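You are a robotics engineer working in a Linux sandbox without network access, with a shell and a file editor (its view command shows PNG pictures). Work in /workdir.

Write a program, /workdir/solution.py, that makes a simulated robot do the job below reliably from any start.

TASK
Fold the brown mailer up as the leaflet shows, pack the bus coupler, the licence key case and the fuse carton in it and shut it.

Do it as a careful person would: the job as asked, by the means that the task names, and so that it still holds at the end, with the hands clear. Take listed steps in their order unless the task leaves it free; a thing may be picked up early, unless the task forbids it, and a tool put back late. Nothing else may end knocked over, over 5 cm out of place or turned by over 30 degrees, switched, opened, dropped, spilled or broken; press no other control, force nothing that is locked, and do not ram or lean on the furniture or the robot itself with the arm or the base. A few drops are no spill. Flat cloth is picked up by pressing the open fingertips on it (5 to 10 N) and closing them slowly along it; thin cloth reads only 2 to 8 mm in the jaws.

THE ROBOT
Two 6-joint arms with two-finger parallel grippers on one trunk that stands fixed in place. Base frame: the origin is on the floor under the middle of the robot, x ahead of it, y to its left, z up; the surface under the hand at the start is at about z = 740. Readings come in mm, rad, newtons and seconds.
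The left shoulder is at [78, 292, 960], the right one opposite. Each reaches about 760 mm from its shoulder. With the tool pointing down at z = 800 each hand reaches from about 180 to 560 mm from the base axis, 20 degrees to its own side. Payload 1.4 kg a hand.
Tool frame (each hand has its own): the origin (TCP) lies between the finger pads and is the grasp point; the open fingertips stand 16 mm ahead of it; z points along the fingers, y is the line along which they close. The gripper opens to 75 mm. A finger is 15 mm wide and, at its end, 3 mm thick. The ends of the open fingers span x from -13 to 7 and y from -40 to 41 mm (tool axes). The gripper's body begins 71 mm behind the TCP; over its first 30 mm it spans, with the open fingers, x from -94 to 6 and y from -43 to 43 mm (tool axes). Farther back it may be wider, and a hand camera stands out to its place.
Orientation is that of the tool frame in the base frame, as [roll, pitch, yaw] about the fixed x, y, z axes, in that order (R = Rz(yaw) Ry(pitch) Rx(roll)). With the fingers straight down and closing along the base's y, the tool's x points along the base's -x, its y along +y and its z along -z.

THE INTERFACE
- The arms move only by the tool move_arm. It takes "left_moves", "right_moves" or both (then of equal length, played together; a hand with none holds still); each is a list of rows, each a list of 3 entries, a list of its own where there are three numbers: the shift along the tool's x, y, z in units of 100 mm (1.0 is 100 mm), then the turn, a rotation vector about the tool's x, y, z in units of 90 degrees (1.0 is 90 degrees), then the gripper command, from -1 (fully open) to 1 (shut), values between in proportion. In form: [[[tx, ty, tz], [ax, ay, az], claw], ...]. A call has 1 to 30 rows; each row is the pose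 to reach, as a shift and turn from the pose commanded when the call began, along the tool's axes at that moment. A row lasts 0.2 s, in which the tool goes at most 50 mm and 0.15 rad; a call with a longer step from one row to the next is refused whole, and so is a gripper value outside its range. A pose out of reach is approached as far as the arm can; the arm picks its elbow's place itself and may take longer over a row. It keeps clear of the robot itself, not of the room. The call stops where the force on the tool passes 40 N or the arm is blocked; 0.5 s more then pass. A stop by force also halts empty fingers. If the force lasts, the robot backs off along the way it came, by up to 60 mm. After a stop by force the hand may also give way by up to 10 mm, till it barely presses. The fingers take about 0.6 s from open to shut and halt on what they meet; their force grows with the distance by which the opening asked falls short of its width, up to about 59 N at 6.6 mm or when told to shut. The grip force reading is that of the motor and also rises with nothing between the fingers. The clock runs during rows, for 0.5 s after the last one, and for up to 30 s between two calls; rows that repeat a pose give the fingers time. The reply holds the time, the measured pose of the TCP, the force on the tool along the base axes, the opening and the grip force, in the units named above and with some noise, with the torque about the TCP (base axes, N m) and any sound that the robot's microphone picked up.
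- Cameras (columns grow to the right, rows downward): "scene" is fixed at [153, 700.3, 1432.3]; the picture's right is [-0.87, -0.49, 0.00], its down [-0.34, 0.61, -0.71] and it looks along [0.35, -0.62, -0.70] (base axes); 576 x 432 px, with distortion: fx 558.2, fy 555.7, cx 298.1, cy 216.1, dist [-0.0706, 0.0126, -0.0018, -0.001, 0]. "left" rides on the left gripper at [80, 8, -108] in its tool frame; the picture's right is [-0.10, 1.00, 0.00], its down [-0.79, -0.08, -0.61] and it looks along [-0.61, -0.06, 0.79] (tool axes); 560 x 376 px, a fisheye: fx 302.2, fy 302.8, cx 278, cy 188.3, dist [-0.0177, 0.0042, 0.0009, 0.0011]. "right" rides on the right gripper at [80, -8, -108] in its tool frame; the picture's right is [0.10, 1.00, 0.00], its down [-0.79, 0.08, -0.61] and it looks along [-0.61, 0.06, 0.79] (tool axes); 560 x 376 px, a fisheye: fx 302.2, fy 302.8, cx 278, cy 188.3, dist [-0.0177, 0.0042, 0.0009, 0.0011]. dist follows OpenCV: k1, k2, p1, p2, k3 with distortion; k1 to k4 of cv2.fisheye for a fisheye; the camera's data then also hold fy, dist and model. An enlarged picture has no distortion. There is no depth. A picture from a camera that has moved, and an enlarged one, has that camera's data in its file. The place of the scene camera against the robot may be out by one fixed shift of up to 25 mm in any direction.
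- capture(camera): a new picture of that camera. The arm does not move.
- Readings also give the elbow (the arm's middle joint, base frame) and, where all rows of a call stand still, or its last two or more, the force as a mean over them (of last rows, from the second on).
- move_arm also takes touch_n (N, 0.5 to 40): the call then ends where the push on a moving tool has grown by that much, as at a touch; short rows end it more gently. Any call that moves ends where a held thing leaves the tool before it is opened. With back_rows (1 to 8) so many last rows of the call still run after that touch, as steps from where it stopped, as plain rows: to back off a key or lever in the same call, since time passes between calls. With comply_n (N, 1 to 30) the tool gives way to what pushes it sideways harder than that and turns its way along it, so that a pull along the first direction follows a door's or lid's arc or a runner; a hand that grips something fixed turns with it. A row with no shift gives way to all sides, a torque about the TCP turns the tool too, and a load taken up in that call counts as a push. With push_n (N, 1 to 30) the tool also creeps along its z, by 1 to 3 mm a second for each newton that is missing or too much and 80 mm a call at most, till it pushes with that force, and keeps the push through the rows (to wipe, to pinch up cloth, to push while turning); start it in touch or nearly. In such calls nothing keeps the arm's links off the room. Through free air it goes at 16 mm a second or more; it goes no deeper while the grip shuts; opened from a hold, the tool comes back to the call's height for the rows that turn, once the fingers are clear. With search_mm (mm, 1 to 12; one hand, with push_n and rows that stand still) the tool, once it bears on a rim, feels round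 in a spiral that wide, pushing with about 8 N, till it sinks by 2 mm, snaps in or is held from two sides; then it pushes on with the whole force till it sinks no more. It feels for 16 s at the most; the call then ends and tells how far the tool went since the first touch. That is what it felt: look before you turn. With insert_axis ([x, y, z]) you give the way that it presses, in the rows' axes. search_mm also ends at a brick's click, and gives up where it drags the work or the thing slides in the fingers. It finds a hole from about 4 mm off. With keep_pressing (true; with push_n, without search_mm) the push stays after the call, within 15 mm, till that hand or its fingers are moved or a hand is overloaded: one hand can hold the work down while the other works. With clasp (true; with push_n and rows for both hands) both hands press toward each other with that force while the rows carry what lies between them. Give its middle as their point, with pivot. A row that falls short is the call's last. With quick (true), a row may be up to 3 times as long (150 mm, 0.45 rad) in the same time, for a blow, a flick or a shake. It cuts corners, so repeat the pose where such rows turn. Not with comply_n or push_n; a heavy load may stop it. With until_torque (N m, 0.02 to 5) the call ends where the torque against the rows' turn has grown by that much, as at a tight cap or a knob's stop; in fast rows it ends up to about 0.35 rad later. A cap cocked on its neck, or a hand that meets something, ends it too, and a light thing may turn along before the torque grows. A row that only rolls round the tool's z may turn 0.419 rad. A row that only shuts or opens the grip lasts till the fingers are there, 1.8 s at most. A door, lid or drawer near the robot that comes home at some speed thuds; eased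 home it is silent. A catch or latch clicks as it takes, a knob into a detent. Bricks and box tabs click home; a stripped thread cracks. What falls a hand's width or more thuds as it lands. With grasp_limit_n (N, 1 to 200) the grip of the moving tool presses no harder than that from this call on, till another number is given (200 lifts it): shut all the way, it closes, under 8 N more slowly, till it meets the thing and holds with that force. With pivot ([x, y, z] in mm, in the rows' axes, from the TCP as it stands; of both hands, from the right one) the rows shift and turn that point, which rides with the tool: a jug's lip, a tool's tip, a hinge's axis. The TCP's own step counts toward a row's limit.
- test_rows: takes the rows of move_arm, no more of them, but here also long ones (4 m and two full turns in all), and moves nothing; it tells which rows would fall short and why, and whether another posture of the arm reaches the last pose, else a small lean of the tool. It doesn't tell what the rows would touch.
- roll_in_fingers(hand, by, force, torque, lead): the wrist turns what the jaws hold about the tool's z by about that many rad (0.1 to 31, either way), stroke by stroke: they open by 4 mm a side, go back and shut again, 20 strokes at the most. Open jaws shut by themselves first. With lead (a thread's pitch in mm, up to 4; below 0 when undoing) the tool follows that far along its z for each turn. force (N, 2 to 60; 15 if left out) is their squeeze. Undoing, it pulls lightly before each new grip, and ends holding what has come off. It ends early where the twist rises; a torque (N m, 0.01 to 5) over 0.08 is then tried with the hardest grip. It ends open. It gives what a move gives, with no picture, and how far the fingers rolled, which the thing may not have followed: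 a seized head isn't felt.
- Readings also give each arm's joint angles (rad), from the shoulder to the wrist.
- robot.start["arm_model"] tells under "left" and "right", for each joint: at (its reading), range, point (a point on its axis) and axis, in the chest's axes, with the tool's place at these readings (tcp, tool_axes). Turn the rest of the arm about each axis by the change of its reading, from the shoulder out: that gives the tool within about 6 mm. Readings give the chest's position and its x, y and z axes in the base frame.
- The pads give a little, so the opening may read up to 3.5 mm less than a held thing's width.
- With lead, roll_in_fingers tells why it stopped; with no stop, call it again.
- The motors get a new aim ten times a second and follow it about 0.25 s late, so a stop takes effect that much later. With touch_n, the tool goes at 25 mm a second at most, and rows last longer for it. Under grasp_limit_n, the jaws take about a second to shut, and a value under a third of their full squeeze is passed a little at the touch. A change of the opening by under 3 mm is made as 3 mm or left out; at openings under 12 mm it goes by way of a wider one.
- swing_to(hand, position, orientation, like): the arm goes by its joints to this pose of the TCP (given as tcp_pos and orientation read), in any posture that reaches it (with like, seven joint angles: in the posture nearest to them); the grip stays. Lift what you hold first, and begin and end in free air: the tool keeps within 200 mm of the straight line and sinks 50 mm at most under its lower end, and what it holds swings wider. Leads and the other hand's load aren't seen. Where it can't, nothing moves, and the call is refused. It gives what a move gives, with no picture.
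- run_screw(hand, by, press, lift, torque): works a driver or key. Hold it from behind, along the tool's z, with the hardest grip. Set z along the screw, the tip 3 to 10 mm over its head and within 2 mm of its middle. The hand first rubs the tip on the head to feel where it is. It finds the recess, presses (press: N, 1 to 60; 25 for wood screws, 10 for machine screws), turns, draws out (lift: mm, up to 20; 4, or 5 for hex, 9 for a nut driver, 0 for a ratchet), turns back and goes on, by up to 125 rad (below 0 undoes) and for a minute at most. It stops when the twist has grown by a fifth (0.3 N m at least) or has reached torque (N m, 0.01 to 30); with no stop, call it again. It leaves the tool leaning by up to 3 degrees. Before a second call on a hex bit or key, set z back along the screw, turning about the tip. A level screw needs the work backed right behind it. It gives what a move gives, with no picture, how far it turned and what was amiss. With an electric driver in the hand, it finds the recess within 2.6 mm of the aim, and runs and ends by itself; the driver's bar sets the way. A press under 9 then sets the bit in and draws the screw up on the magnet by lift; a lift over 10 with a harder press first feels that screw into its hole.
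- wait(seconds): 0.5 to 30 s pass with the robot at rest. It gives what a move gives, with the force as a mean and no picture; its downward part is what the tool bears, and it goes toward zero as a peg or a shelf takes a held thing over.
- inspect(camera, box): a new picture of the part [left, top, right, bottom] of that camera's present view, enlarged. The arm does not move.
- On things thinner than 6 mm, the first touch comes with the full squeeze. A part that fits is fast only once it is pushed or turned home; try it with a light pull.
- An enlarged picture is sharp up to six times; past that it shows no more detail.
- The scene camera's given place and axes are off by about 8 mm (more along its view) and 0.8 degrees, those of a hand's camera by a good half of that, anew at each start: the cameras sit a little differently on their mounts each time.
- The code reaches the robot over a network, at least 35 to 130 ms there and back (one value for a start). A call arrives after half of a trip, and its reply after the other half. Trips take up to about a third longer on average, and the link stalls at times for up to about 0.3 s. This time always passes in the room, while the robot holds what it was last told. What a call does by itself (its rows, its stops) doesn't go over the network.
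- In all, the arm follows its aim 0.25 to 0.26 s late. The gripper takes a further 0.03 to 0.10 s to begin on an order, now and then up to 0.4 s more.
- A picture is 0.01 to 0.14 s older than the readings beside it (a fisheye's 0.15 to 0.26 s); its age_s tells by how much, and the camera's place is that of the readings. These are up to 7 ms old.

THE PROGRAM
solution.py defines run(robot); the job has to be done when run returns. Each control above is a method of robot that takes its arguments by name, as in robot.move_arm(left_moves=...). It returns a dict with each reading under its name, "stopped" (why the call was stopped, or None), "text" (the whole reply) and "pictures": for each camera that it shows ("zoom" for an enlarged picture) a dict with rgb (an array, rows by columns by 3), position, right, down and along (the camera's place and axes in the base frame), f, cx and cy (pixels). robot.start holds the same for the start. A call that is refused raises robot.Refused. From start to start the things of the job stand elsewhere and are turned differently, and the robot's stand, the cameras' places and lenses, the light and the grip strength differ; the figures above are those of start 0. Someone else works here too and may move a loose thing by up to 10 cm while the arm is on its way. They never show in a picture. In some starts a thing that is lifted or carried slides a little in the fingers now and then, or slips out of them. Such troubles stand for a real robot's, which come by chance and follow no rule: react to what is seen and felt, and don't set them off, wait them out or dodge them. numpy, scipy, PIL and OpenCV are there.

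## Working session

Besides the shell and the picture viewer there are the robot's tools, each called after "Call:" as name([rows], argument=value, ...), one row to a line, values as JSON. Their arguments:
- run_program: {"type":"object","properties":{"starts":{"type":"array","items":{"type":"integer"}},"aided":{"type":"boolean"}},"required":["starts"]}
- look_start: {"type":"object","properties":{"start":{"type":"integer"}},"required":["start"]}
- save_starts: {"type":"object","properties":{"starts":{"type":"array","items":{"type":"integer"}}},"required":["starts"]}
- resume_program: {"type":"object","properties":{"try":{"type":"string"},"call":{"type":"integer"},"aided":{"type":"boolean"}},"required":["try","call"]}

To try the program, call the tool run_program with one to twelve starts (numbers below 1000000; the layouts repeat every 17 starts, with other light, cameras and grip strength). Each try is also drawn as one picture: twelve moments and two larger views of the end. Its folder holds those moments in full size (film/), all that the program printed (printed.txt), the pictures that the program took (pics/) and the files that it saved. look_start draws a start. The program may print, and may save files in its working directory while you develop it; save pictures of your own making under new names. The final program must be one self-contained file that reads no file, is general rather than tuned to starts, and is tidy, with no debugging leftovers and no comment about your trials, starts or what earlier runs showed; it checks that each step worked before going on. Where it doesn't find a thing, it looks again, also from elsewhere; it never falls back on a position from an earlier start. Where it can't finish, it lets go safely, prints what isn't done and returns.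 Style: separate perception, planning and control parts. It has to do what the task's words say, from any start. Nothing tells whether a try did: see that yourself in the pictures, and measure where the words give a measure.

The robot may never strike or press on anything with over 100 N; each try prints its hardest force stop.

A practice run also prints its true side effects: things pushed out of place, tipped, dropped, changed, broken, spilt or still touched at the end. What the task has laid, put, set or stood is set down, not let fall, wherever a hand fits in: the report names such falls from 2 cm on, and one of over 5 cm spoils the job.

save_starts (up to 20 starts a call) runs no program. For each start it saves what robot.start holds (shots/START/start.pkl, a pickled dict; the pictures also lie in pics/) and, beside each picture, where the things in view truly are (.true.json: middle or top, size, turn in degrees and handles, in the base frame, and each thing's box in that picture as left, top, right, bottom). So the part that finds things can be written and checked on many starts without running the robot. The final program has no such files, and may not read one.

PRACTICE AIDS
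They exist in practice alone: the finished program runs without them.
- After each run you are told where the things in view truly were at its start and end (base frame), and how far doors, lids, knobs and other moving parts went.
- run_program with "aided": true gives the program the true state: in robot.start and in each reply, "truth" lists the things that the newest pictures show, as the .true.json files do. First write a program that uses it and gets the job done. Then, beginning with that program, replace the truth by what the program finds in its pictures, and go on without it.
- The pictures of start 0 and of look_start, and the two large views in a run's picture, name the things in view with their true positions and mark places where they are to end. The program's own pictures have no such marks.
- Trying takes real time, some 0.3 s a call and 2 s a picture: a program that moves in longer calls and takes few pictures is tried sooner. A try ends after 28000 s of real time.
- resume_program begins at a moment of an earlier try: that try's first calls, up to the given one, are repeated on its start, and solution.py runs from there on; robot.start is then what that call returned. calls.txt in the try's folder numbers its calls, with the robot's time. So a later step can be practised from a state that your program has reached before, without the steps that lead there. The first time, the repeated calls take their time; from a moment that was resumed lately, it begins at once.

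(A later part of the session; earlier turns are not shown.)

```bash
cd /workdir; ls; wc -l src/*
```

```text
bak
dev
pics
runs
shots
solution.py
src
start0
tmp
  117 src/a_base.py
  118 src/b_arm.py
  162 src/c_mailer.py
  365 src/d_vision.py
  337 src/e_plan.py
  133 src/f_control.py
  651 src/g_job.py
   23 src/h_main.py
 1906 total
```

```bash
cd /workdir; cat src/a_base.py src/b_arm.py src/c_mailer.py
```

```text
"""Folds a roll-end mailer from its flat blank, packs three things in it and shuts it.

Parts: geometry, models of arm and mailer, perception, planning, control, and the job.
Lengths are in mm and angles in degrees, except for joint angles.
"""
from collections import namedtuple
from contextlib import suppress
from itertools import product

import cv2
import numpy as np
from scipy.ndimage import gaussian_filter, map_coordinates
from scipy.spatial import cKDTree
from scipy.spatial.transform import Rotation

HANDS = ("left", "right")
SIDE = {"left": 1, "right": -1}
OTHER = {"left": "right", "right": "left"}
TABLE_Z = 740.0


class Failure(Exception):
    """A step of the job could not be done."""


# ======================================================================================
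# Geometry
# ======================================================================================

def vec(*values):
    return np.array(values, float)


def sind(angle):
    return np.sin(np.radians(angle))


def cosd(angle):
    return np.cos(np.radians(angle))


def rot_x(angle):
    c, s = cosd(angle), sind(angle)
    return np.array([[1, 0, 0], [0, c, -s], [0, s, c]])


def rot_y(angle):
    c, s = cosd(angle), sind(angle)
    return np.array([[c, 0, s], [0, 1, 0], [-s, 0, c]])


def rot_z(angle):
    c, s = cosd(angle), sind(angle)
    return np.array([[c, -s, 0], [s, c, 0], [0, 0, 1]])


def from_rotvec(w):
    return cv2.Rodrigues(np.asarray(w, float))[0]


def to_rotvec(R):
    return Rotation.from_matrix(R).as_rotvec()


def wrap(angle, period=360.0):
    return (angle + period / 2) % period - period / 2


def ramp(values, zero, one):
    return np.clip((values - zero) / (one - zero), 0, 1)


def distances(points, others):
    """For each point, how far the nearest of the others is, seen from above."""
    return cKDTree(others[:, :2]).query(points[..., :2])[0]


DOWN = np.diag([-1.0, 1.0, -1.0])

# The point between the fingertips, the tool's axes, the opening, and the force (N) to exert there.
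Pose = namedtuple("Pose", "p R gap force", defaults=(0.0, np.zeros(3)))


def tool_axes(lean_x=0.0, lean_y=0.0, spin=0.0):
    """Fingers down, turned by spin about the vertical, the hand leaning toward +x and +y."""
    return rot_x(-lean_y) @ rot_y(lean_x) @ rot_z(spin) @ DOWN


class Frame:
    """A place and a heading on the table."""

    def __init__(self, x, y, yaw):
        self.x, self.y, self.yaw = float(x), float(y), float(wrap(yaw))
        self.origin = vec(x, y, TABLE_Z)
        self.R = rot_z(yaw)

    def __repr__(self):
        return f"({self.x:.1f}, {self.y:.1f}, {self.yaw:.1f} deg)"

    def turned(self, angle):
        return Frame(self.x, self.y, self.yaw + angle)

    def near(self, other, distance, angle):
        return np.linalg.norm(self.origin - other.origin) < distance and abs(wrap(self.yaw - other.yaw)) < angle

    def to_world(self, points):
        return self.origin + np.asarray(points, float) @ self.R.T

    def to_local(self, points):
        return (np.asarray(points, float) - self.origin) @ self.R

    def pose(self, x, y, z, axes, gap=0.0, force=(0, 0, 0)):
        return Pose(self.to_world((x, y, z)), self.R @ axes, gap, self.R @ force)


WORLD = Frame(0, 0, 0)


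# ======================================================================================
# Model of an arm
# ======================================================================================

JOINT_MIN = vec(-2.583, -1.536, 0.035, -1.536, 0.035, -2.059)
JOINT_MAX = vec(3.019, 2.059, 3.054, 1.536, 3.107, 2.059)
JOINT_STIFFNESS = 1000 * vec(80, 80, 80, 10, 10, 10)
UPPER_ARM = 264.0
FOREARM = vec(245, 0, 60)
WRIST_LINK = 74.0
TCP_TO_TIP = 16.0
WRIST_TO_TIP = vec(44, 0, 166.3 + TCP_TO_TIP)
MAX_GAP = 75.0
HAND_BALLS = np.array([(-14, 0, -45, 42), (-45, 0, -95, 68), (-44, 0, -165, 50), (80, 0, -124, 32)], float)
TRUNK_CORNER = vec(162, 895)


def shoulder(hand):
    return vec(60, 300 * SIDE[hand], 960)


def forward(hand, q):
    """Fingertip point and tool axes at the joint angles q."""
    s, a = SIDE[hand], np.degrees(q)
    R = rot_z(-s * a[0])
    p = shoulder(hand) + R @ vec(20, 0, 0)
    R = R @ rot_y(a[1])
    p = p + R @ vec(0, 0, UPPER_ARM)
    R = R @ rot_y(a[2] - 90)
    p = p + R @ FOREARM
    R = R @ rot_y(a[3] - 90)
    p = p - R[:, 2] * WRIST_LINK
    R = R @ rot_x(s * (a[4] - 90)) @ rot_z(s * a[5]) @ DOWN
    return p + R @ WRIST_TO_TIP, R


def inverse(hand, p, R):
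    """Joint angles for a fingertip pose, and the margin to the limits (negative: out of reach)."""
    s = SIDE[hand]
    wrist = p - R @ WRIST_TO_TIP - shoulder(hand)
    yaw = np.arctan2(wrist[1], wrist[0])
    M = rot_z(-np.degrees(yaw)) @ R @ DOWN
    pitch = np.arctan2(M[0, 2], M[2, 2])
    roll = -np.arcsin(np.clip(M[1, 2], -1, 1))
    spin = np.arctan2(M[1, 0], M[1, 1])
    out = np.hypot(wrist[0], wrist[1]) - 20 + WRIST_LINK * np.sin(pitch)
    up = wrist[2] + WRIST_LINK * np.cos(pitch)
    reach, lower = np.hypot(out, up), np.linalg.norm(FOREARM)
    bend = np.arccos(np.clip((reach**2 - UPPER_ARM**2 - lower**2) / (2 * UPPER_ARM * lower), -1, 1))
    q2 = np.arctan2(out, up) - np.arctan2(lower * np.sin(bend), UPPER_ARM + lower * np.cos(bend))
    q3 = bend + np.arctan2(FOREARM[2], FOREARM[0])
    q = vec(-s * yaw, q2, q3, pitch - q2 - q3 + np.pi, np.pi / 2 + s * roll, s * spin)
    return q, min(np.min(q - JOINT_MIN), np.min(JOINT_MAX - q), (UPPER_ARM + lower - reach) / 100)


def give(hand, q):
    """How far each joint yields (rad) per newton at the fingertips."""
    tip = forward(hand, q)[0]
    levers = np.array([(forward(hand, q + 1e-4 * unit)[0] - tip) / 1e-4 for unit in np.eye(6)])
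    return levers / JOINT_STIFFNESS[:, None]


def gripper_corners(pose):
    """The corners of the two fingers and of the palm."""
    corners = ((6, 0, 0), (-7, 3, 0), (6, 0, 69), (6, 24, 69), (-94, 24, 69), (-94, 0, 69))
    fingers = [[(x, s * (pose.gap / 2 + out), -up) for x, out, up in corners] for s in (1, -1)]
    palm = list(product((6, -94), (-43, 43), (-75, -110)))
    return [pose.p + np.array(body) @ pose.R.T for body in (*fingers, palm)]


def hand_clearance(pose, points):
    """How far a hand with its camera stays from some points and from the robot's trunk."""
    centres = pose.p + HAND_BALLS[:, :3] @ pose.R.T
    to_trunk = np.linalg.norm(np.maximum(centres[:, ::2] - TRUNK_CORNER, 0), axis=1)
    return np.min(np.minimum(to_trunk, cKDTree(points).query(centres)[0]) - HAND_BALLS[:, 3])


class ArmModel:
    """How an arm and its camera truly lie against their readings.

    The errors are six joint offsets, a shift of the shoulder, and a shift and a turn of the camera.
    """
    SPREAD = vec(0.5, 0.3, 0.6, 2.5, 2.5, 3.0, 7, 3, 2, 4, 4, 5, 0.35, 0.35, 0.35)
    USUAL = vec(0, 0, 0.5, 0, 0, 0, 0, 0, 0, 0, 0, 0, 0, 0, 0)

    def __init__(self, hand, errors=None):
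        self.hand = hand
        self.errors = self.USUAL.copy() if errors is None else errors

    def true_tip(self, p, R):
        q, _ = inverse(self.hand, p, R)
        p, R = forward(self.hand, q + np.radians(self.errors[:6]))
        return p + self.errors[6:9], R

    def joints_for(self, pose):
        """The joint angles to command for a true pose and its force, and their margin."""
        q, margin = inverse(self.hand, pose.p - self.errors[6:9], pose.R)
        if pose.force.any():
            q = q + give(self.hand, q) @ pose.force
        q = q - np.radians(self.errors[:6])
        return q, min(margin, inverse(self.hand, *forward(self.hand, q))[1], *(q - JOINT_MIN), *(JOINT_MAX - q))

    def reaches(self, pose, margin=0.06):
        return self.joints_for(pose)[1] > margin

    def eased(self, pose):
        """The pose with the hand turned by as little as it takes for the arm to reach it, if a little will do."""
        turns = (from_rotvec(np.radians(angle) * axis) for angle in range(0, 17, 4) for axis in (*np.eye(3), *-np.eye(3)))
        trials = (pose._replace(R=turn @ pose.R) for turn in turns)
        return next((trial for trial in trials if self.reaches(trial, 0.04)), pose)

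    def true_camera(self, tip, camera):
        """True place and axes of the camera, from those read and the fingertip pose read."""
        p, R = self.true_tip(*tip)
        place = tip[1].T @ (camera[0] - tip[0]) + self.errors[9:12]
        return p + R @ place, R @ from_rotvec(np.radians(self.errors[12:])) @ tip[1].T @ camera[1]


# ======================================================================================
# Models of the mailer and of what goes in it
# ======================================================================================
# The mailer's frame lies under the middle of the base: x toward the lid, y along the front wall, z up.

CARD = 3.0
BASE_X, BASE_Y = 51.5, 88.3
WALL = 70.0
EAR_Y = 85.0
TOP_Y, INNER_Y, FLAP_END = 159.3, 166.0, 232.5
LID_X, TUCK_X, TUCK_END = 122.9, 222.0, 284.0
WING_Y = 77.0

Panel = namedtuple("Panel", "parent hinge axis outline")


def mirrored(half):
    """An outline that is symmetric in y, from its half at positive y."""
    return [*half, *[(x, -y) for x, y in half[::-1] if y != 0]]


def make_panels():
    notch = [(-111, 0), (-114, 7.5), (-121.5, 10.5)]
    panels = {
        "base": Panel(None, None, None, mirrored([(-BASE_X, BASE_Y), (BASE_X, BASE_Y)])),
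        "front": Panel("base", (-BASE_X, 0), (0, 1), mirrored([*notch, (-121.5, EAR_Y), (-BASE_X, EAR_Y)])),
        "back": Panel("base", (BASE_X, 0), (0, -1), mirrored([(BASE_X, EAR_Y), (LID_X, EAR_Y)])),
        "lid": Panel("back", (LID_X, 0), (0, -1), mirrored([(LID_X, WING_Y), (TUCK_X, WING_Y)])),
        "tuck": Panel("lid", (TUCK_X, 0), (0, -1),
                      mirrored([(TUCK_X, 72), (262, 72), (273, 69), (281, 61), (TUCK_END, 50)])),
    }
    ear = [(53.8, EAR_Y), (53.8, 127.5), (57.5, 131), (104, 131), (118.5, 106.5), (119.5, EAR_Y)]
    wing = [(123.5, WING_Y), (125.5, 89), (131, 103), (141, 117), (153, 128), (165, 137.5), (192, 137.5),
            (213, WING_Y)]
    flaps = {
        "front ear": ("front", EAR_Y, [(-x, y) for x, y in ear]),
        "back ear": ("back", EAR_Y, ear),
        "wing": ("lid", WING_Y, wing),
        "outer": ("base", BASE_Y, [(-52.5, BASE_Y), (-52.5, TOP_Y), (52.5, TOP_Y), (52.5, BASE_Y)]),
        "top": ("{} outer", TOP_Y, [(-48.5, TOP_Y), (-48.3, INNER_Y), (48.3, INNER_Y), (48.5, TOP_Y)]),
        "inner": ("{} top", INNER_Y, [(-48.3, INNER_Y), (-45.5, FLAP_END), (-10, FLAP_END), (-8, 235.5),
                                      (8, 235.5), (10, FLAP_END), (45.5, FLAP_END), (48.3, INNER_Y)]),
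    }
    for hand, s in SIDE.items():
        for name, (parent, hinge, outline) in flaps.items():
            panels[f"{hand} {name}"] = Panel(parent.format(hand), (0, s * hinge), (s, 0),
                                             [(x, s * y) for x, y in outline])
    return panels


PANELS = make_panels()
SHUT = dict.fromkeys(PANELS, 90.0)
SMALL_FLAPS = [name for name in PANELS if name.endswith(("front", "ear", "wing", "tuck"))]

# Where a folded crease comes to rest, and the least angle that will do for the steps after it.
Rest = namedtuple("Rest", "usual least")
RESTS = {"back": Rest(85, 60), "front": Rest(83, 55), "ear": Rest(88, 72), "outer": Rest(90, 82), "top": Rest(90, 65),
         "inner": Rest(90, 65), "wing": Rest(88, 78), "tuck": Rest(66, 54), "lid": Rest(90, 80)}


def rest_of(crease):
    return RESTS[crease.split()[-1]]


def possible_angles(crease):
    return range(-15, 94 if crease == "lid" else 121, 4)


def fold(angles):
    """For each panel, the turn and shift that take it from the flat blank to these crease angles."""
    places = {}
    for name, panel in PANELS.items():
        if panel.parent is None:
            places[name] = np.eye(3), np.zeros(3)
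            continue
        R, t = places[panel.parent]
        turn = from_rotvec(np.radians(angles.get(name, 0.0)) * vec(*panel.axis, 0))
        hinge = vec(*panel.hinge, CARD / 2)
        places[name] = R @ turn, t + R @ (hinge - turn @ hinge)
    return places


def crease_moment(length, angle):
    """The moment (N mm) that it takes to fold a fresh crease on at angle."""
    return 1.1 * length * np.radians(min(angle, 0.4 * angle + 8))


def rim_points(outline, spacing):
    """Points along an outline, clear of its corners, with the outward normal at each."""
    corners = np.array(outline, float)
    ahead = np.roll(corners, -1, axis=0)
    sense = np.sign(np.sum(corners[:, 0] * ahead[:, 1] - corners[:, 1] * ahead[:, 0]))
    points, normals = [], []
    for a, b in zip(corners, ahead):
        length = np.linalg.norm(b - a)
        if length > 9:
            count = max(1, int((length - 6) / spacing))
            along = (b - a) / length
            points += [a + along * (3 + (length - 6) * (i + 0.5) / count) for i in range(count)]
            normals += [sense * vec(along[1], -along[0])] * count
    return np.array(points), np.array(normals)


def inside(outline, points):
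    """Which of the points lie inside an outline."""
    corners = np.array(outline, float)
    result = np.zeros(len(points), bool)
    for a, b in zip(corners, np.roll(corners, -1, axis=0)):
        if a[1] != b[1]:
            crossing = a[0] + (points[:, 1] - a[1]) * (b[0] - a[0]) / (b[1] - a[1])
            result ^= ((a[1] > points[:, 1]) != (b[1] > points[:, 1])) & (points[:, 0] < crossing)
    return result


def on_blank(points):
    return np.any([inside(panel.outline, points) for panel in PANELS.values()], axis=0)


def blank_rim():
    """Points on the upper rim of the flat blank, with outward normals."""
    points, normals = map(np.vstack, zip(*[rim_points(panel.outline, 4) for panel in PANELS.values()]))
    free = ~on_blank(points + 2 * normals) & ~on_blank(points + 6 * normals)
    return (np.column_stack([points[free], np.full(free.sum(), CARD)]),
            np.column_stack([normals[free], np.zeros(free.sum())]))


BLANK_RIM = blank_rim()


def plate(outline):
    """Points round both faces of a panel, and the direction of the rim at each (none at the corners)."""
    points, normals = rim_points(outline, 7)
    points, along = np.vstack([points, outline]), np.vstack([normals[:, ::-1] * (1, -1), np.zeros_like(outline)])
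    return (np.vstack([np.column_stack([points, np.full(len(points), z)]) for z in (0, CARD)]),
            np.tile(np.column_stack([along, np.zeros(len(along))]), (2, 1)))


PLATES = {name: plate(panel.outline) for name, panel in PANELS.items()}


def placed_plates(box, angles, step=0.0):
    """The plates' points in the base frame, moved along their rims by step."""
    return [box.to_world((PLATES[name][0] + step * PLATES[name][1]) @ R.T + t) for name, (R, t) in fold(angles).items()]


def free_rim(name):
    """The indices of those of all plates' points that lie on a panel, away from its hinge."""
    first = sum(len(PLATES[other][0]) for other in list(PANELS)[:list(PANELS).index(name)])
    offsets, (along_x, along_y) = PLATES[name][0][:, :2] - PANELS[name].hinge, PANELS[name].axis
    return first + np.flatnonzero(np.abs(offsets @ (along_y, -along_x)) > 10)


Thing = namedtuple("Thing", "length width tints")
THINGS = {"bus coupler": Thing(78, 46, ["green", "grey"]), "licence key case": Thing(72, 44, ["blue"]),
          "fuse carton": Thing(70, 40, ["yellow"])}
THING_HEIGHT = 16.0


def thing_rim(name, place):
    x, y = THINGS[name].length / 2, THINGS[name].width / 2
    return place.to_world([(a * x, b * y, 0) for a in np.linspace(-1, 1, 9) for b in np.linspace(-1, 1, 5)])
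```

```bash
cd /workdir; cat src/e_plan.py
```

```text
# ======================================================================================
# Planning
# ======================================================================================

TABLE_FRICTION = 0.55
DRAG_RADIUS = 105.0
LIFTING_CORNER = (3, 10, -10)
CARRY_HEIGHT = 105.0
# Radius, angle and lean: sliding outward on the lid while it rises makes the back wall's crease give, not the lid's.
LID_LIFT = [(198, 15, 76), (202, 24, 76), (208, 33, 74), (214, 42, 70), (170, 45, 70), (135, 48, 70), (90, 52, 70)]
SCOOPS = [(0, 3.2), (0, 3.8), (-20, 2.8), (20, 3.4)]


def home_pose(hand, gap=0.0):
    return WORLD.pose(260, 330 * SIDE[hand], 235, DOWN, gap)


def survey_poses(hand):
    """Views of the table on a hand's side, from the middle outward."""
    s = SIDE[hand]
    return [WORLD.pose(x, s * y, z, tool_axes(-15, s * lean, -s * 90), MAX_GAP)
            for x, y, z, lean in ((310, 200, 290, 0), (350, 330, 250, -8), (340, 450, 260, -14))]


def calibration_poses(hand, blank):
    """Views of the blank in which the wrist is turned in many ways."""
    s = SIDE[hand]
    centre = Frame(np.clip(blank.x, 350, 420), s * np.clip(s * blank.y, 0, 100), 0)
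    views = [(0, 60, 170, 0, 0, -90), (0, 130, 130, 10, 25, -45), (-20, 90, 120, -22, 20, -50),
             (-60, 0, 130, -22, 0, 0), (-60, 30, 190, -8, 0, 0), (-40, 90, 100, 0, 48, 0), (-10, 20, 130, -10, 35, 70)]
    return [centre.pose(x, s * y, z, tool_axes(lean_x, s * lean_y, s * spin))
            for x, y, z, lean_x, lean_y, spin in views]


def overview_pose(hand, box):
    """A view of the whole mailer from this hand's side."""
    s = SIDE[hand]
    return WORLD.pose(min(box.x - 20, 400), s * max(s * box.y + 90, 70), 215, tool_axes(-14, 0, -s * 80), MAX_GAP)


def mailer_poses(hand, box):
    """Views of the mailer that keep to this hand's side of it."""
    s = SIDE[hand]
    x, y = np.clip(box.x, 340, 420), np.clip(s * box.y, -30, 120)
    return [WORLD.pose(x + dx, s * (y + dy), z, tool_axes(lean_x, s * lean_y, s * spin), MAX_GAP)
            for dx, dy, z, lean_x, lean_y, spin in
            ((10, 230, 190, 0, 35, -95), (-20, 140, 215, -14, 8, -80), (-60, 200, 200, -10, 22, -65))]


def backed_off(pose, distance):
    return pose._replace(p=pose.p - distance * pose.R[:, 2])


def shifted(pose, shift):
    return pose._replace(p=pose.p + shift)


def raised(pose, height):
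    return shifted(pose, vec(0, 0, height))


def pressing(pose, down):
    return pose._replace(force=pose.force - vec(0, 0, down))


def between(start, end, share):
    return Frame(*(start.origin + share * (end.origin - start.origin))[:2], start.yaw + share * wrap(end.yaw - start.yaw))


def way(*frames, count=16):
    """Frames along straight ways from each of these to the next."""
    return [between(start, end, t) for start, end in zip(frames, frames[1:]) for t in np.linspace(0, 1, count)]


Route = namedtuple("Route", "via sideways ahead")


def swept_points(blank, route):
    """Where the blank's rim passes on a route; the lid stands upright on the last leg."""
    rim = BLANK_RIM[0][::3]
    return np.array([frame.to_world(rim) for frame in way(blank, route.via, route.sideways)]
                    + [frame.to_world(np.minimum(rim, (BASE_X, np.inf, CARD))) for frame in way(route.sideways, route.ahead)])


def plan_route(room, blank):
    """Where to slide the blank, where to have it lie sideways and where to face ahead, clear of what stands about."""
    ahead = Frame(np.clip(room.edge + 68, 395, 410), 0, 0)
    shifts = [(0, 0), *((far * cosd(a), far * sind(a)) for far in (35, 70) for a in range(0, 360, 45))]
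    routes = [Route(Frame(blank.x + dx, blank.y + dy, blank.yaw), Frame(x, y, 90), ahead)
              for dx, dy in shifts for x in range(350, 451, 20) for y in (10, -20) if blank.x + dx >= min(blank.x, 300)]

    def cost(route):
        crowding = np.maximum(25 - distances(swept_points(blank, route), room.standing).min(axis=1), 0)
        return (np.sum(crowding**2) / 2 + np.linalg.norm(route.via.origin - blank.origin)
                + abs(route.sideways.x - max(390, room.edge + 90)) - route.sideways.y)

    return min(routes, key=cost)


def parking_places(room, hand, place, in_the_way, keep_clear):
    """Places to tow a thing to, the best first: near, free, within reach and away from what is to be kept clear."""
    s = SIDE[hand]
    spots = TableMap(15.0, (max(room.edge + 50, 225), 720), sorted((s * 100, s * 500))).points.reshape(-1, 3)
    lines = place.origin + np.linspace(0, 1, 12)[:, None, None] * (spots - place.origin)
    gaps = distances(lines, np.vstack([room.standing, in_the_way]))
    length, reach = np.linalg.norm(spots - place.origin, axis=1), distances(spots, shoulder(hand)[None])
    lacking = np.maximum([58 - gaps[-1], 75 - distances(spots, keep_clear), reach - 640], 0).sum(axis=0)
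    cost = (length * (1 + 0.4 * np.maximum(48 - gaps, 0).mean(axis=0)) + 15 * lacking
            + np.maximum(90 - gaps[-1], 0) + 0.5 * np.maximum(reach - 470, 0))
    return [Frame(*spots[i, :2], place.yaw) for i in np.argsort(cost)]


def tow_pose(hand, place, up, down=0.0, pull=np.zeros(3)):
    """The fingertips over the middle of a thing, the hand leaning toward its shoulder if that is far."""
    out = (place.origin - shoulder(hand))[:2]
    lean = np.clip((np.linalg.norm(out) - 420) * 0.2, 0, 45) * out / np.linalg.norm(out)
    return WORLD.pose(place.x, place.y, up, tool_axes(*-lean, -SIDE[hand] * 75), 0.0, down * (TABLE_FRICTION * pull - (0, 0, 1)))


def over_thing(hand, place):
    return backed_off(tow_pose(hand, place, THING_HEIGHT), 110)._replace(gap=MAX_GAP)


def nearer_hand(place):
    return "left" if place.y > 0 else "right"


Grip = namedtuple("Grip", "hand place lean")


def choose_grip(model, place, in_the_way):
    """The most upright grip on a thing that the arm reaches with the hand clear; None if there is none."""
    for lean, frame in product((14, 20, 26, 32), (place, place.turned(180))):
        poses = [item_grip(frame, lean, up, MAX_GAP) for up in (4, 60, CARRY_HEIGHT)]
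        if all(model.reaches(pose, 0.12) and hand_clearance(pose, in_the_way) > 0 for pose in poses):
            return Grip(model.hand, frame, lean)
    return None


def drag_poses(grip, height):
    """Both hands' fingertips on opposite sides of a frame's origin."""
    poses = {}
    for hand, s in SIDE.items():
        tip = grip.to_world((0, s * DRAG_RADIUS, height))
        out = tip[:2] - shoulder(hand)[:2]
        lean = np.clip((np.linalg.norm(out) - 400) * 0.2, 0, 38)
        poses[hand] = Pose(tip, tool_axes(-lean, s * 20, -s * 60))
    return poses


def drag_stroke(start, end, down=4.0):
    """Paths on which the fingertips, pressing on the blank, slide it from one frame to another."""
    steps = [drag_poses(between(start, end, t), CARD) for t in np.linspace(0, 1, 9)]
    paths = {}
    for hand in HANDS:
        ways = np.gradient([step[hand].p for step in steps], axis=0)
        paths[hand] = [step[hand]._replace(force=down * (TABLE_FRICTION * way / np.linalg.norm(way) - vec(0, 0, 1)))
                       for step, way in zip(steps, ways)]
    return paths


class Flap:
    """Fingertip poses at a flap that reaches out toward a hand, hinged at a distance from the middle."""

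    def __init__(self, hand, frame, hinge, length, width, along=0.0, preload=3.2):
        self.hand, self.s, self.frame = hand, SIDE[hand], frame
        self.hinge, self.length, self.width, self.along, self.preload = hinge, length, width, along, preload

    def at(self, out, up, lean, inward=0.0, upward=0.0):
        axes = tool_axes(np.interp(lean, (45, 70), (-10, -22)), self.s * lean)
        return self.frame.pose(self.along, self.s * (self.hinge + out), up, axes, 0.0, (0, -self.s * inward, upward))

    def around(self, radius, angle, lean, behind=0.0, onward=0.0, endwise=0.0):
        """On the outer face of the flap when it stands at angle, pushing it onward and toward its hinge."""
        c, s = cosd(angle), sind(angle)
        return self.at(radius * c + behind * s, CARD / 2 + radius * s - behind * c, lean,
                       onward * s + endwise * c, onward * c - endwise * s)

    def cornered(self, pose, lean, tilt, spin):
        """The pose with the fingertips tilted and spun, so that one of their corners leads."""
        return pose._replace(R=self.frame.R @ tool_axes(tilt, self.s * lean, self.s * spin))

    def locate(self, pose):
        """Distance out from the hinge and height of a pose."""
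        local = self.frame.to_local(pose.p)
        return self.s * local[1] - self.hinge, local[2]


def round_lid(work):
    """The left hand's way round the upright lid to the middle of the mailer, while that lies sideways."""
    return [work.pose(-120, y, 200, tool_axes(-10)) for y in (250, 0)]


class Ear:
    """Fingertip poses low on the outer face of an ear; end is 1 for the back wall and -1 for the front wall."""
    HEIGHT = 13.0

    def __init__(self, hand, box, end, wall_angle):
        self.box, self.s, self.end = box, SIDE[hand], end
        self.inward = vec(-end * sind(wall_angle), 0, cosd(wall_angle))
        self.foot = vec(end * (BASE_X + self.HEIGHT * cosd(wall_angle)), self.s * EAR_Y, CARD / 2 + self.HEIGHT)
        self.axes = tool_axes(-32, self.s * 55) if end > 0 else tool_axes(-10, self.s * 48)

    def behind(self, angle, share=1.0):
        """Past the right angle the fingertips slide outward on the ear, which keeps them from bending its wall back."""
        side = vec(0, self.s, 0)
        along, onward = cosd(angle) * side + sind(angle) * self.inward, cosd(angle) * self.inward - sind(angle) * side
        radius = np.interp(angle, (0, 30, 90, 120, 145), (41, 35, 23, 27, 37))
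        clearance = CARD / 2 + 2 + 6 * abs(cosd(angle))
        push = share * np.interp(angle, (0, 20, 90, 135, 150), (0, 1.0, 2.6, 2.2, 5.5 if self.end > 0 else 2.6))
        force = push * (onward + np.interp(angle, (80, 130, 150), (0, 0.8, 0.45)) * along)
        return self.box.pose(*(self.foot + radius * along - clearance * onward), self.axes, 0.0, force)


def behind_back(hand, box, angle, radius=50):
    """The fingertips, coming from the side, on the outer face of the back wall when it stands at angle."""
    s, c, n = SIDE[hand], cosd(angle), sind(angle)
    push = np.interp(angle, (75, 98), (0, 2.6))
    return box.pose(BASE_X + radius * c + 8 * n, s * 62, CARD / 2 + radius * n - 8 * c, tool_axes(2, s * 63), 0.0,
                    (-push * n, 0, push * c))


def tilted(pose, box, hand, angle):
    """Where a pose goes when the mailer is tilted about the foot of one side, so that this hand's side rises."""
    turn = from_rotvec(np.radians(angle) * SIDE[hand] * box.R[:, 0])
    foot = box.to_world((0, -SIDE[hand] * BASE_Y, 0))
    return pose._replace(p=foot + turn @ (pose.p - foot) + vec(0, 0, 4), R=turn @ pose.R)


def straddle(hand, box, outer, inner, along=-15.0, force=(0, 0)):
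    """The open jaws with their tips at two points (out from the middle, up) of a side wall's cross-section."""
    s, outer, inner = SIDE[hand], vec(*outer), vec(*inner)
    (out, up), span = (outer + inner) / 2, outer - inner
    axes = tool_axes(-25, s * np.degrees(np.arctan2(-span[1], span[0])))
    return box.pose(along, s * out, up, axes, min(np.linalg.norm(span), MAX_GAP), (0, s * force[0], force[1]))


def roll_path(hand, box, rolled):
    """One fingertip backs the outer wall while the other takes the inner wall, rolled that far already, round and down."""
    steps = [(45, (93, 45), (60, 110), (-2, -1)), (80, (92, 47), (42, 96), (-2, -1.5)),
             (115, (92, 48), (34, 76), (-1, -2)), (135, (91, 45), (38, 56), (0, -2)),
             (145, (91, 36), (50, 36), (0, -2)), (155, (91, 30), (62, 30), (0, -2))]
    return [*(straddle(hand, box, outer, inner, force=force) for until, outer, inner, force in steps if rolled < until),
            wall_pinch(hand, box, 30, 29, out=77)]


def around_side(hand, box, outer, rolled):
    """The open jaws round a side wall that was rolled over but has not locked."""
    def toward(angle, length):
        return length * vec(cosd(angle), sind(angle))

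    if outer > 75:
        return wall_pinch(hand, box, 36, 50, out=78)
    foot = vec(BASE_Y, 0)
    top = foot + toward(outer, TOP_Y - BASE_Y) + toward(outer + rolled / 3, INNER_Y - TOP_Y)
    return straddle(hand, box, foot + toward(outer, 48) + toward(outer - 90, 11),
                    top + toward(outer + rolled, 35) + toward(outer + rolled - 90, 16))


def wall_pinch(hand, box, up, gap, down=0.0, out=85.0):
    """The jaws across a side wall, leaning so far that the palm can come down on the wall's top."""
    s = SIDE[hand]
    return box.pose(28, s * out, up, tool_axes(-44, -s * 2), gap, (0, 0, -down))


def front_grip(hand, box, out, along, up, gap, down=0.0):
    """The jaws across the front wall, out from its upright place and along it toward the hand's side."""
    s = SIDE[hand]
    return box.pose(-BASE_X - out, s * along, up, rot_y(-2) @ rot_z(-s * 90) @ tool_axes(-28), gap, (0, 0, -down))


def item_grip(frame, lean, up, gap, down=0.0):
    """The jaws across a thing that lies along the frame's x axis; the hand leans toward -x, where its camera is."""
    return frame.pose(0, 0, up + 6 * sind(lean), tool_axes(-lean), gap, (0, 0, -down))


def over_box(hand, box, lean, x, y, up, gap=0.0, down=0.0):
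    """The jaws with a thing that lies along the mailer, y toward the hand's side."""
    s = SIDE[hand]
    return item_grip(Frame(*box.to_world((x, s * y, 0))[:2], box.yaw - s * 90), lean, up, gap, down)


def lid_clamp(hand, box, out, gap):
    """The jaws, coming from the side over the flat wing, across the upright lid."""
    s = SIDE[hand]
    return box.pose(BASE_X, s * out, 125, tool_axes(0, s * 65, -s * 90), gap)


def behind_wing(hand, box, angle, share=1.0):
    """One fingertip on the outer face of a wing; from the right angle on, the other one backs the lid."""
    s, c, n, radius = SIDE[hand], cosd(angle), sind(angle), 42.0
    clearance = CARD / 2 + np.interp(angle, (0, 90, 130), (5, 6, 2))
    x, y = BASE_X - radius * n + clearance * c, WING_Y + radius * c + clearance * n
    gap = np.interp(angle, (0, 90, 110), (52, 52, 0)) + ramp(angle, 90, 110) * (BASE_X + CARD / 2 - x)
    push = share * crease_moment(90, angle) / radius
    force = (-push * max(c, 0), -s * push * n, 0)
    return box.pose(x + gap / 2, s * y, 128, tool_axes(np.interp(angle, (0, 130), (-6, 6)), s * 56, s * 90), gap, force)


def lid_section(lid, tuck, radius, clearance):
    """The lid's free edge and a point off the tuck flap's outer face, as (x, z), and the normal of that face."""
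    edge = vec(BASE_X, CARD / 2 + LID_X - BASE_X) + (TUCK_X - LID_X) * vec(-sind(lid), cosd(lid))
    along, normal = vec(-sind(lid + tuck), cosd(lid + tuck)), vec(cosd(lid + tuck), sind(lid + tuck))
    return edge, edge + radius * along + (CARD / 2 + clearance) * normal, normal


def behind_tuck(hand, box, angle, push=0.0, radius=48.0):
    """The fingertips on the outer face of the tuck flap while the lid stands upright."""
    s = SIDE[hand]
    _, (x, z), normal = lid_section(0, angle, radius, 4)
    axes = rot_y(np.interp(angle, (30, 100), (0, -20))) @ tool_axes(0, s * 45, -s * 90)
    return box.pose(x, s * 40, z, axes, 0.0, (-push * normal[0], 0, -push * normal[1]))


def tuck_angle(box, pose):
    """The angle of the tuck flap when the fingertips lie on it."""
    x, z = box.to_local(pose.p)[::2] - lid_section(0, 0, 0, 0)[0]
    return np.degrees(np.arctan2(-x, z) + np.arcsin(min(1, (CARD / 2 + 4) / np.hypot(x, z))))


def corner_pinch(hand, box, lid, tuck, lean, slack=0.0, radius=40.0):
    """One fingertip on the tuck flap and the other, but for some slack, on the lid."""
    s = SIDE[hand]
    edge, front, _ = lid_section(lid, tuck, radius, 2)
    across, normal = vec(cosd(lean), -sind(lean)), vec(cosd(lid), sind(lid))
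    gap = min((CARD / 2 + (edge - front) @ normal) / (across @ normal) + slack, MAX_GAP)
    x, z = front + gap / 2 * across
    return box.pose(x, s * 20, z, rot_y(lean) @ tool_axes(0, s * 25, -s * 90), gap, (0, 0, -np.interp(tuck, (60, 105), (0, 3))))


def on_lid(hand, box, lid, above=0.0, down=0.0):
    """The fingertips on the lid, near its free edge."""
    s = SIDE[hand]
    edge, _, _ = lid_section(lid, 0, 0, 0)
    x, z = edge - 24 * vec(-sind(lid), cosd(lid)) + (CARD / 2 + 2) * vec(cosd(lid), sind(lid))
    return box.pose(x, s * 48, z + above, tool_axes(-10, s * 48), 0.0, (0, 0, -down))
```

```bash
cd /workdir; cat src/f_control.py src/h_main.py
```

```text
# ======================================================================================
# Control
# ======================================================================================

class Stopped(Failure):
    """A move could not be made as it was planned."""


class Slipped(Stopped):
    """The jaws closed in on what they held."""


class Arms:
    """Moves the fingertips along paths that are given in true coordinates."""
    ROWS_PER_CALL = 30

    def __init__(self, robot):
        self.robot = robot
        self.reply = robot.start
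        self.models = {hand: ArmModel(hand) for hand in HANDS}
        self.sent = {hand: self.read_tip(hand) for hand in HANDS}
        self.aims = {hand: self.tip(hand) for hand in HANDS}
        self.heard = ""

    def adopt(self, models):
        self.models = models
        self.aims = {hand: Pose(*models[hand].true_tip(*self.sent[hand]), self.aims[hand].gap) for hand in HANDS}

    def read_tip(self, hand):
        R = Rotation.from_euler("xyz", self.reply[hand + "_orientation"]).as_matrix()
        return vec(*self.reply[hand + "_tcp_pos"]) + TCP_TO_TIP * R[:, 2], R

    def opening(self, hand):
        return float(np.clip(self.reply[hand + "_gripper_width"], 0, MAX_GAP))

    def tip(self, hand):
        """Where the fingertips are."""
        return Pose(*self.models[hand].true_tip(*self.read_tip(hand)), self.opening(hand))

    def push(self, hand):
        """The force that the fingertips exert, judged by how far the joints have yielded."""
        q = inverse(hand, *self.read_tip(hand))[0]
        return np.linalg.lstsq(give(hand, q), inverse(hand, *self.sent[hand])[0] - q, rcond=None)[0]

    def look(self, hand):
        picture = self.robot.capture(camera=hand)["pictures"][hand]
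        return View(picture, self.models[hand], self.read_tip(hand), self.opening(hand))

    def wait(self, seconds):
        self.reply = self.robot.wait(seconds=seconds)

    def move(self, step=30.0, turn=7.0, rest=0, squeeze=None, **paths):
        """Straight through the poses given for each hand, by step mm and turn degrees a row."""
        paths = {hand: [self.models[hand].eased(pose) for pose in ([path] if isinstance(path, Pose) else path)]
                 for hand, path in paths.items()}
        options = {"grasp_limit_n": squeeze} if squeeze else {}
        self._play({hand: self._subdivide(hand, path, step, turn) for hand, path in paths.items()}, rest, **options)
        self.aims.update({hand: path[-1] for hand, path in paths.items()})

    def swing(self, rest=0, **goals):
        """To a pose by the joints: for long ways through free air."""
        rows, goals = {}, {hand: self.models[hand].eased(goal) for hand, goal in goals.items()}
        for hand, goal in goals.items():
            start, end = inverse(hand, *self.sent[hand])[0], self._joints(hand, goal)
            fine = [forward(hand, q) for q in np.linspace(start, end, 21)]
            longest = max(max(np.linalg.norm(a[0] - b[0]) / 38, np.linalg.norm(to_rotvec(a[1].T @ b[1])) / 0.135)
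                          for a, b in zip(fine, fine[1:]))
            count = max(1, int(np.ceil(20 * longest)))
            rows[hand] = [Pose(*forward(hand, q), goal.gap) for q in np.linspace(start, end, count + 1)[1:]]
        self._play(rows, rest)
        self.aims.update(goals)

    def insist(self, hand, path, **options):
        """A move in which the jaws are meant to close in on what they hold; the other hand keeps its hold."""
        hold = self.aims[OTHER[hand]]
        try:
            self.move(**options, **{hand: path})
        except Slipped:
            self.move(**options, **{hand: path if isinstance(path, Pose) else path[-1], OTHER[hand]: hold})

    def follow(self, hand, path, limit=25.0):
        """Along a path against a load: each pose is commanded beyond itself by what the fingertips lagged so far."""
        lead = np.zeros(3)
        for pose in path:
            self.insist(hand, shifted(pose, lead), step=10)
            lead = lead + pose.p - self.tip(hand).p
            lead = lead * limit / max(limit, np.linalg.norm(lead))

    def _joints(self, hand, pose):
        q, margin = self.models[hand].joints_for(pose)
        if margin < 0.015:
            raise Stopped(f"the {hand} hand does not reach {np.round(pose.p)}")
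        return q

    def _subdivide(self, hand, path, step, turn):
        rows, start = [], self.aims[hand]
        for end in path:
            w = to_rotvec(start.R.T @ end.R)
            first, last = (forward(hand, self._joints(hand, pose)) for pose in (start, end))
            count = int(np.ceil(max(np.linalg.norm(last[0] - first[0]) / step,
                                    np.degrees(np.linalg.norm(to_rotvec(first[1].T @ last[1]))) / turn, 1)))
            for t in np.arange(1, count + 1) / count:
                pose = Pose(start.p + t * (end.p - start.p), start.R @ from_rotvec(t * w),
                            start.gap + t * (end.gap - start.gap), start.force + t * (end.force - start.force))
                rows.append(Pose(*forward(hand, self._joints(hand, pose)), pose.gap))
            start = end
        return rows

    def _play(self, rows, rest, **options):
        count = max(len(path) for path in rows.values()) + rest
        rows = {hand: path + path[-1:] * (count - len(path)) for hand, path in rows.items()}
        for first in range(0, count, self.ROWS_PER_CALL):
            part = {hand: path[first:first + self.ROWS_PER_CALL] for hand, path in rows.items()}
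            moves = {hand + "_moves": [self._row(hand, pose) for pose in path] for hand, path in part.items()}
            try:
                self.reply = self.robot.move_arm(**moves, **options)
            except self.robot.Refused as refusal:
                raise Stopped(f"a move was refused: {refusal}") from refusal
            self.heard += self.reply["text"]
            self.sent.update({hand: path[-1][:2] for hand, path in part.items()})
            if self.reply["stopped"] or "out of reach" in self.reply["text"]:
                self.sent = {hand: self.read_tip(hand) for hand in HANDS}
                self.adopt(self.models)
                reason = self.reply["stopped"] or "a pose was out of reach"
                raise (Slipped if "left the tool" in reason else Stopped)(reason)

    def _row(self, hand, pose):
        p, R = self.sent[hand]
        shift = R.T @ (pose.p - TCP_TO_TIP * pose.R[:, 2] - p + TCP_TO_TIP * R[:, 2])
        claw = float(np.clip(1 - 2 * pose.gap / MAX_GAP, -1, 1))
        return [(shift / 100).tolist(), (to_rotvec(R.T @ pose.R) / (np.pi / 2)).tolist(), claw]



STAGES = {
    "finding the blank and making room for it": Job.make_room,
    "raising the back and the front wall": Job.raise_ends,
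    "turning the ears in": Job.turn_in_ears,
    "rolling the side walls over": Job.roll_sides,
    "packing the things": Job.pack_things,
    "folding the wings and the tuck flap": Job.fold_flaps,
    "shutting the lid": Job.shut,
}


def run(robot):
    job = Job(robot)
    for done, stage in enumerate(STAGES.values()):
        try:
            stage(job)
        except Failure as failure:
            job.let_go()
            print(f"Gave up: {failure}. Not done: {'; '.join(list(STAGES)[done:])}.")
            return
    print("The mailer is folded, packed and shut.")
```

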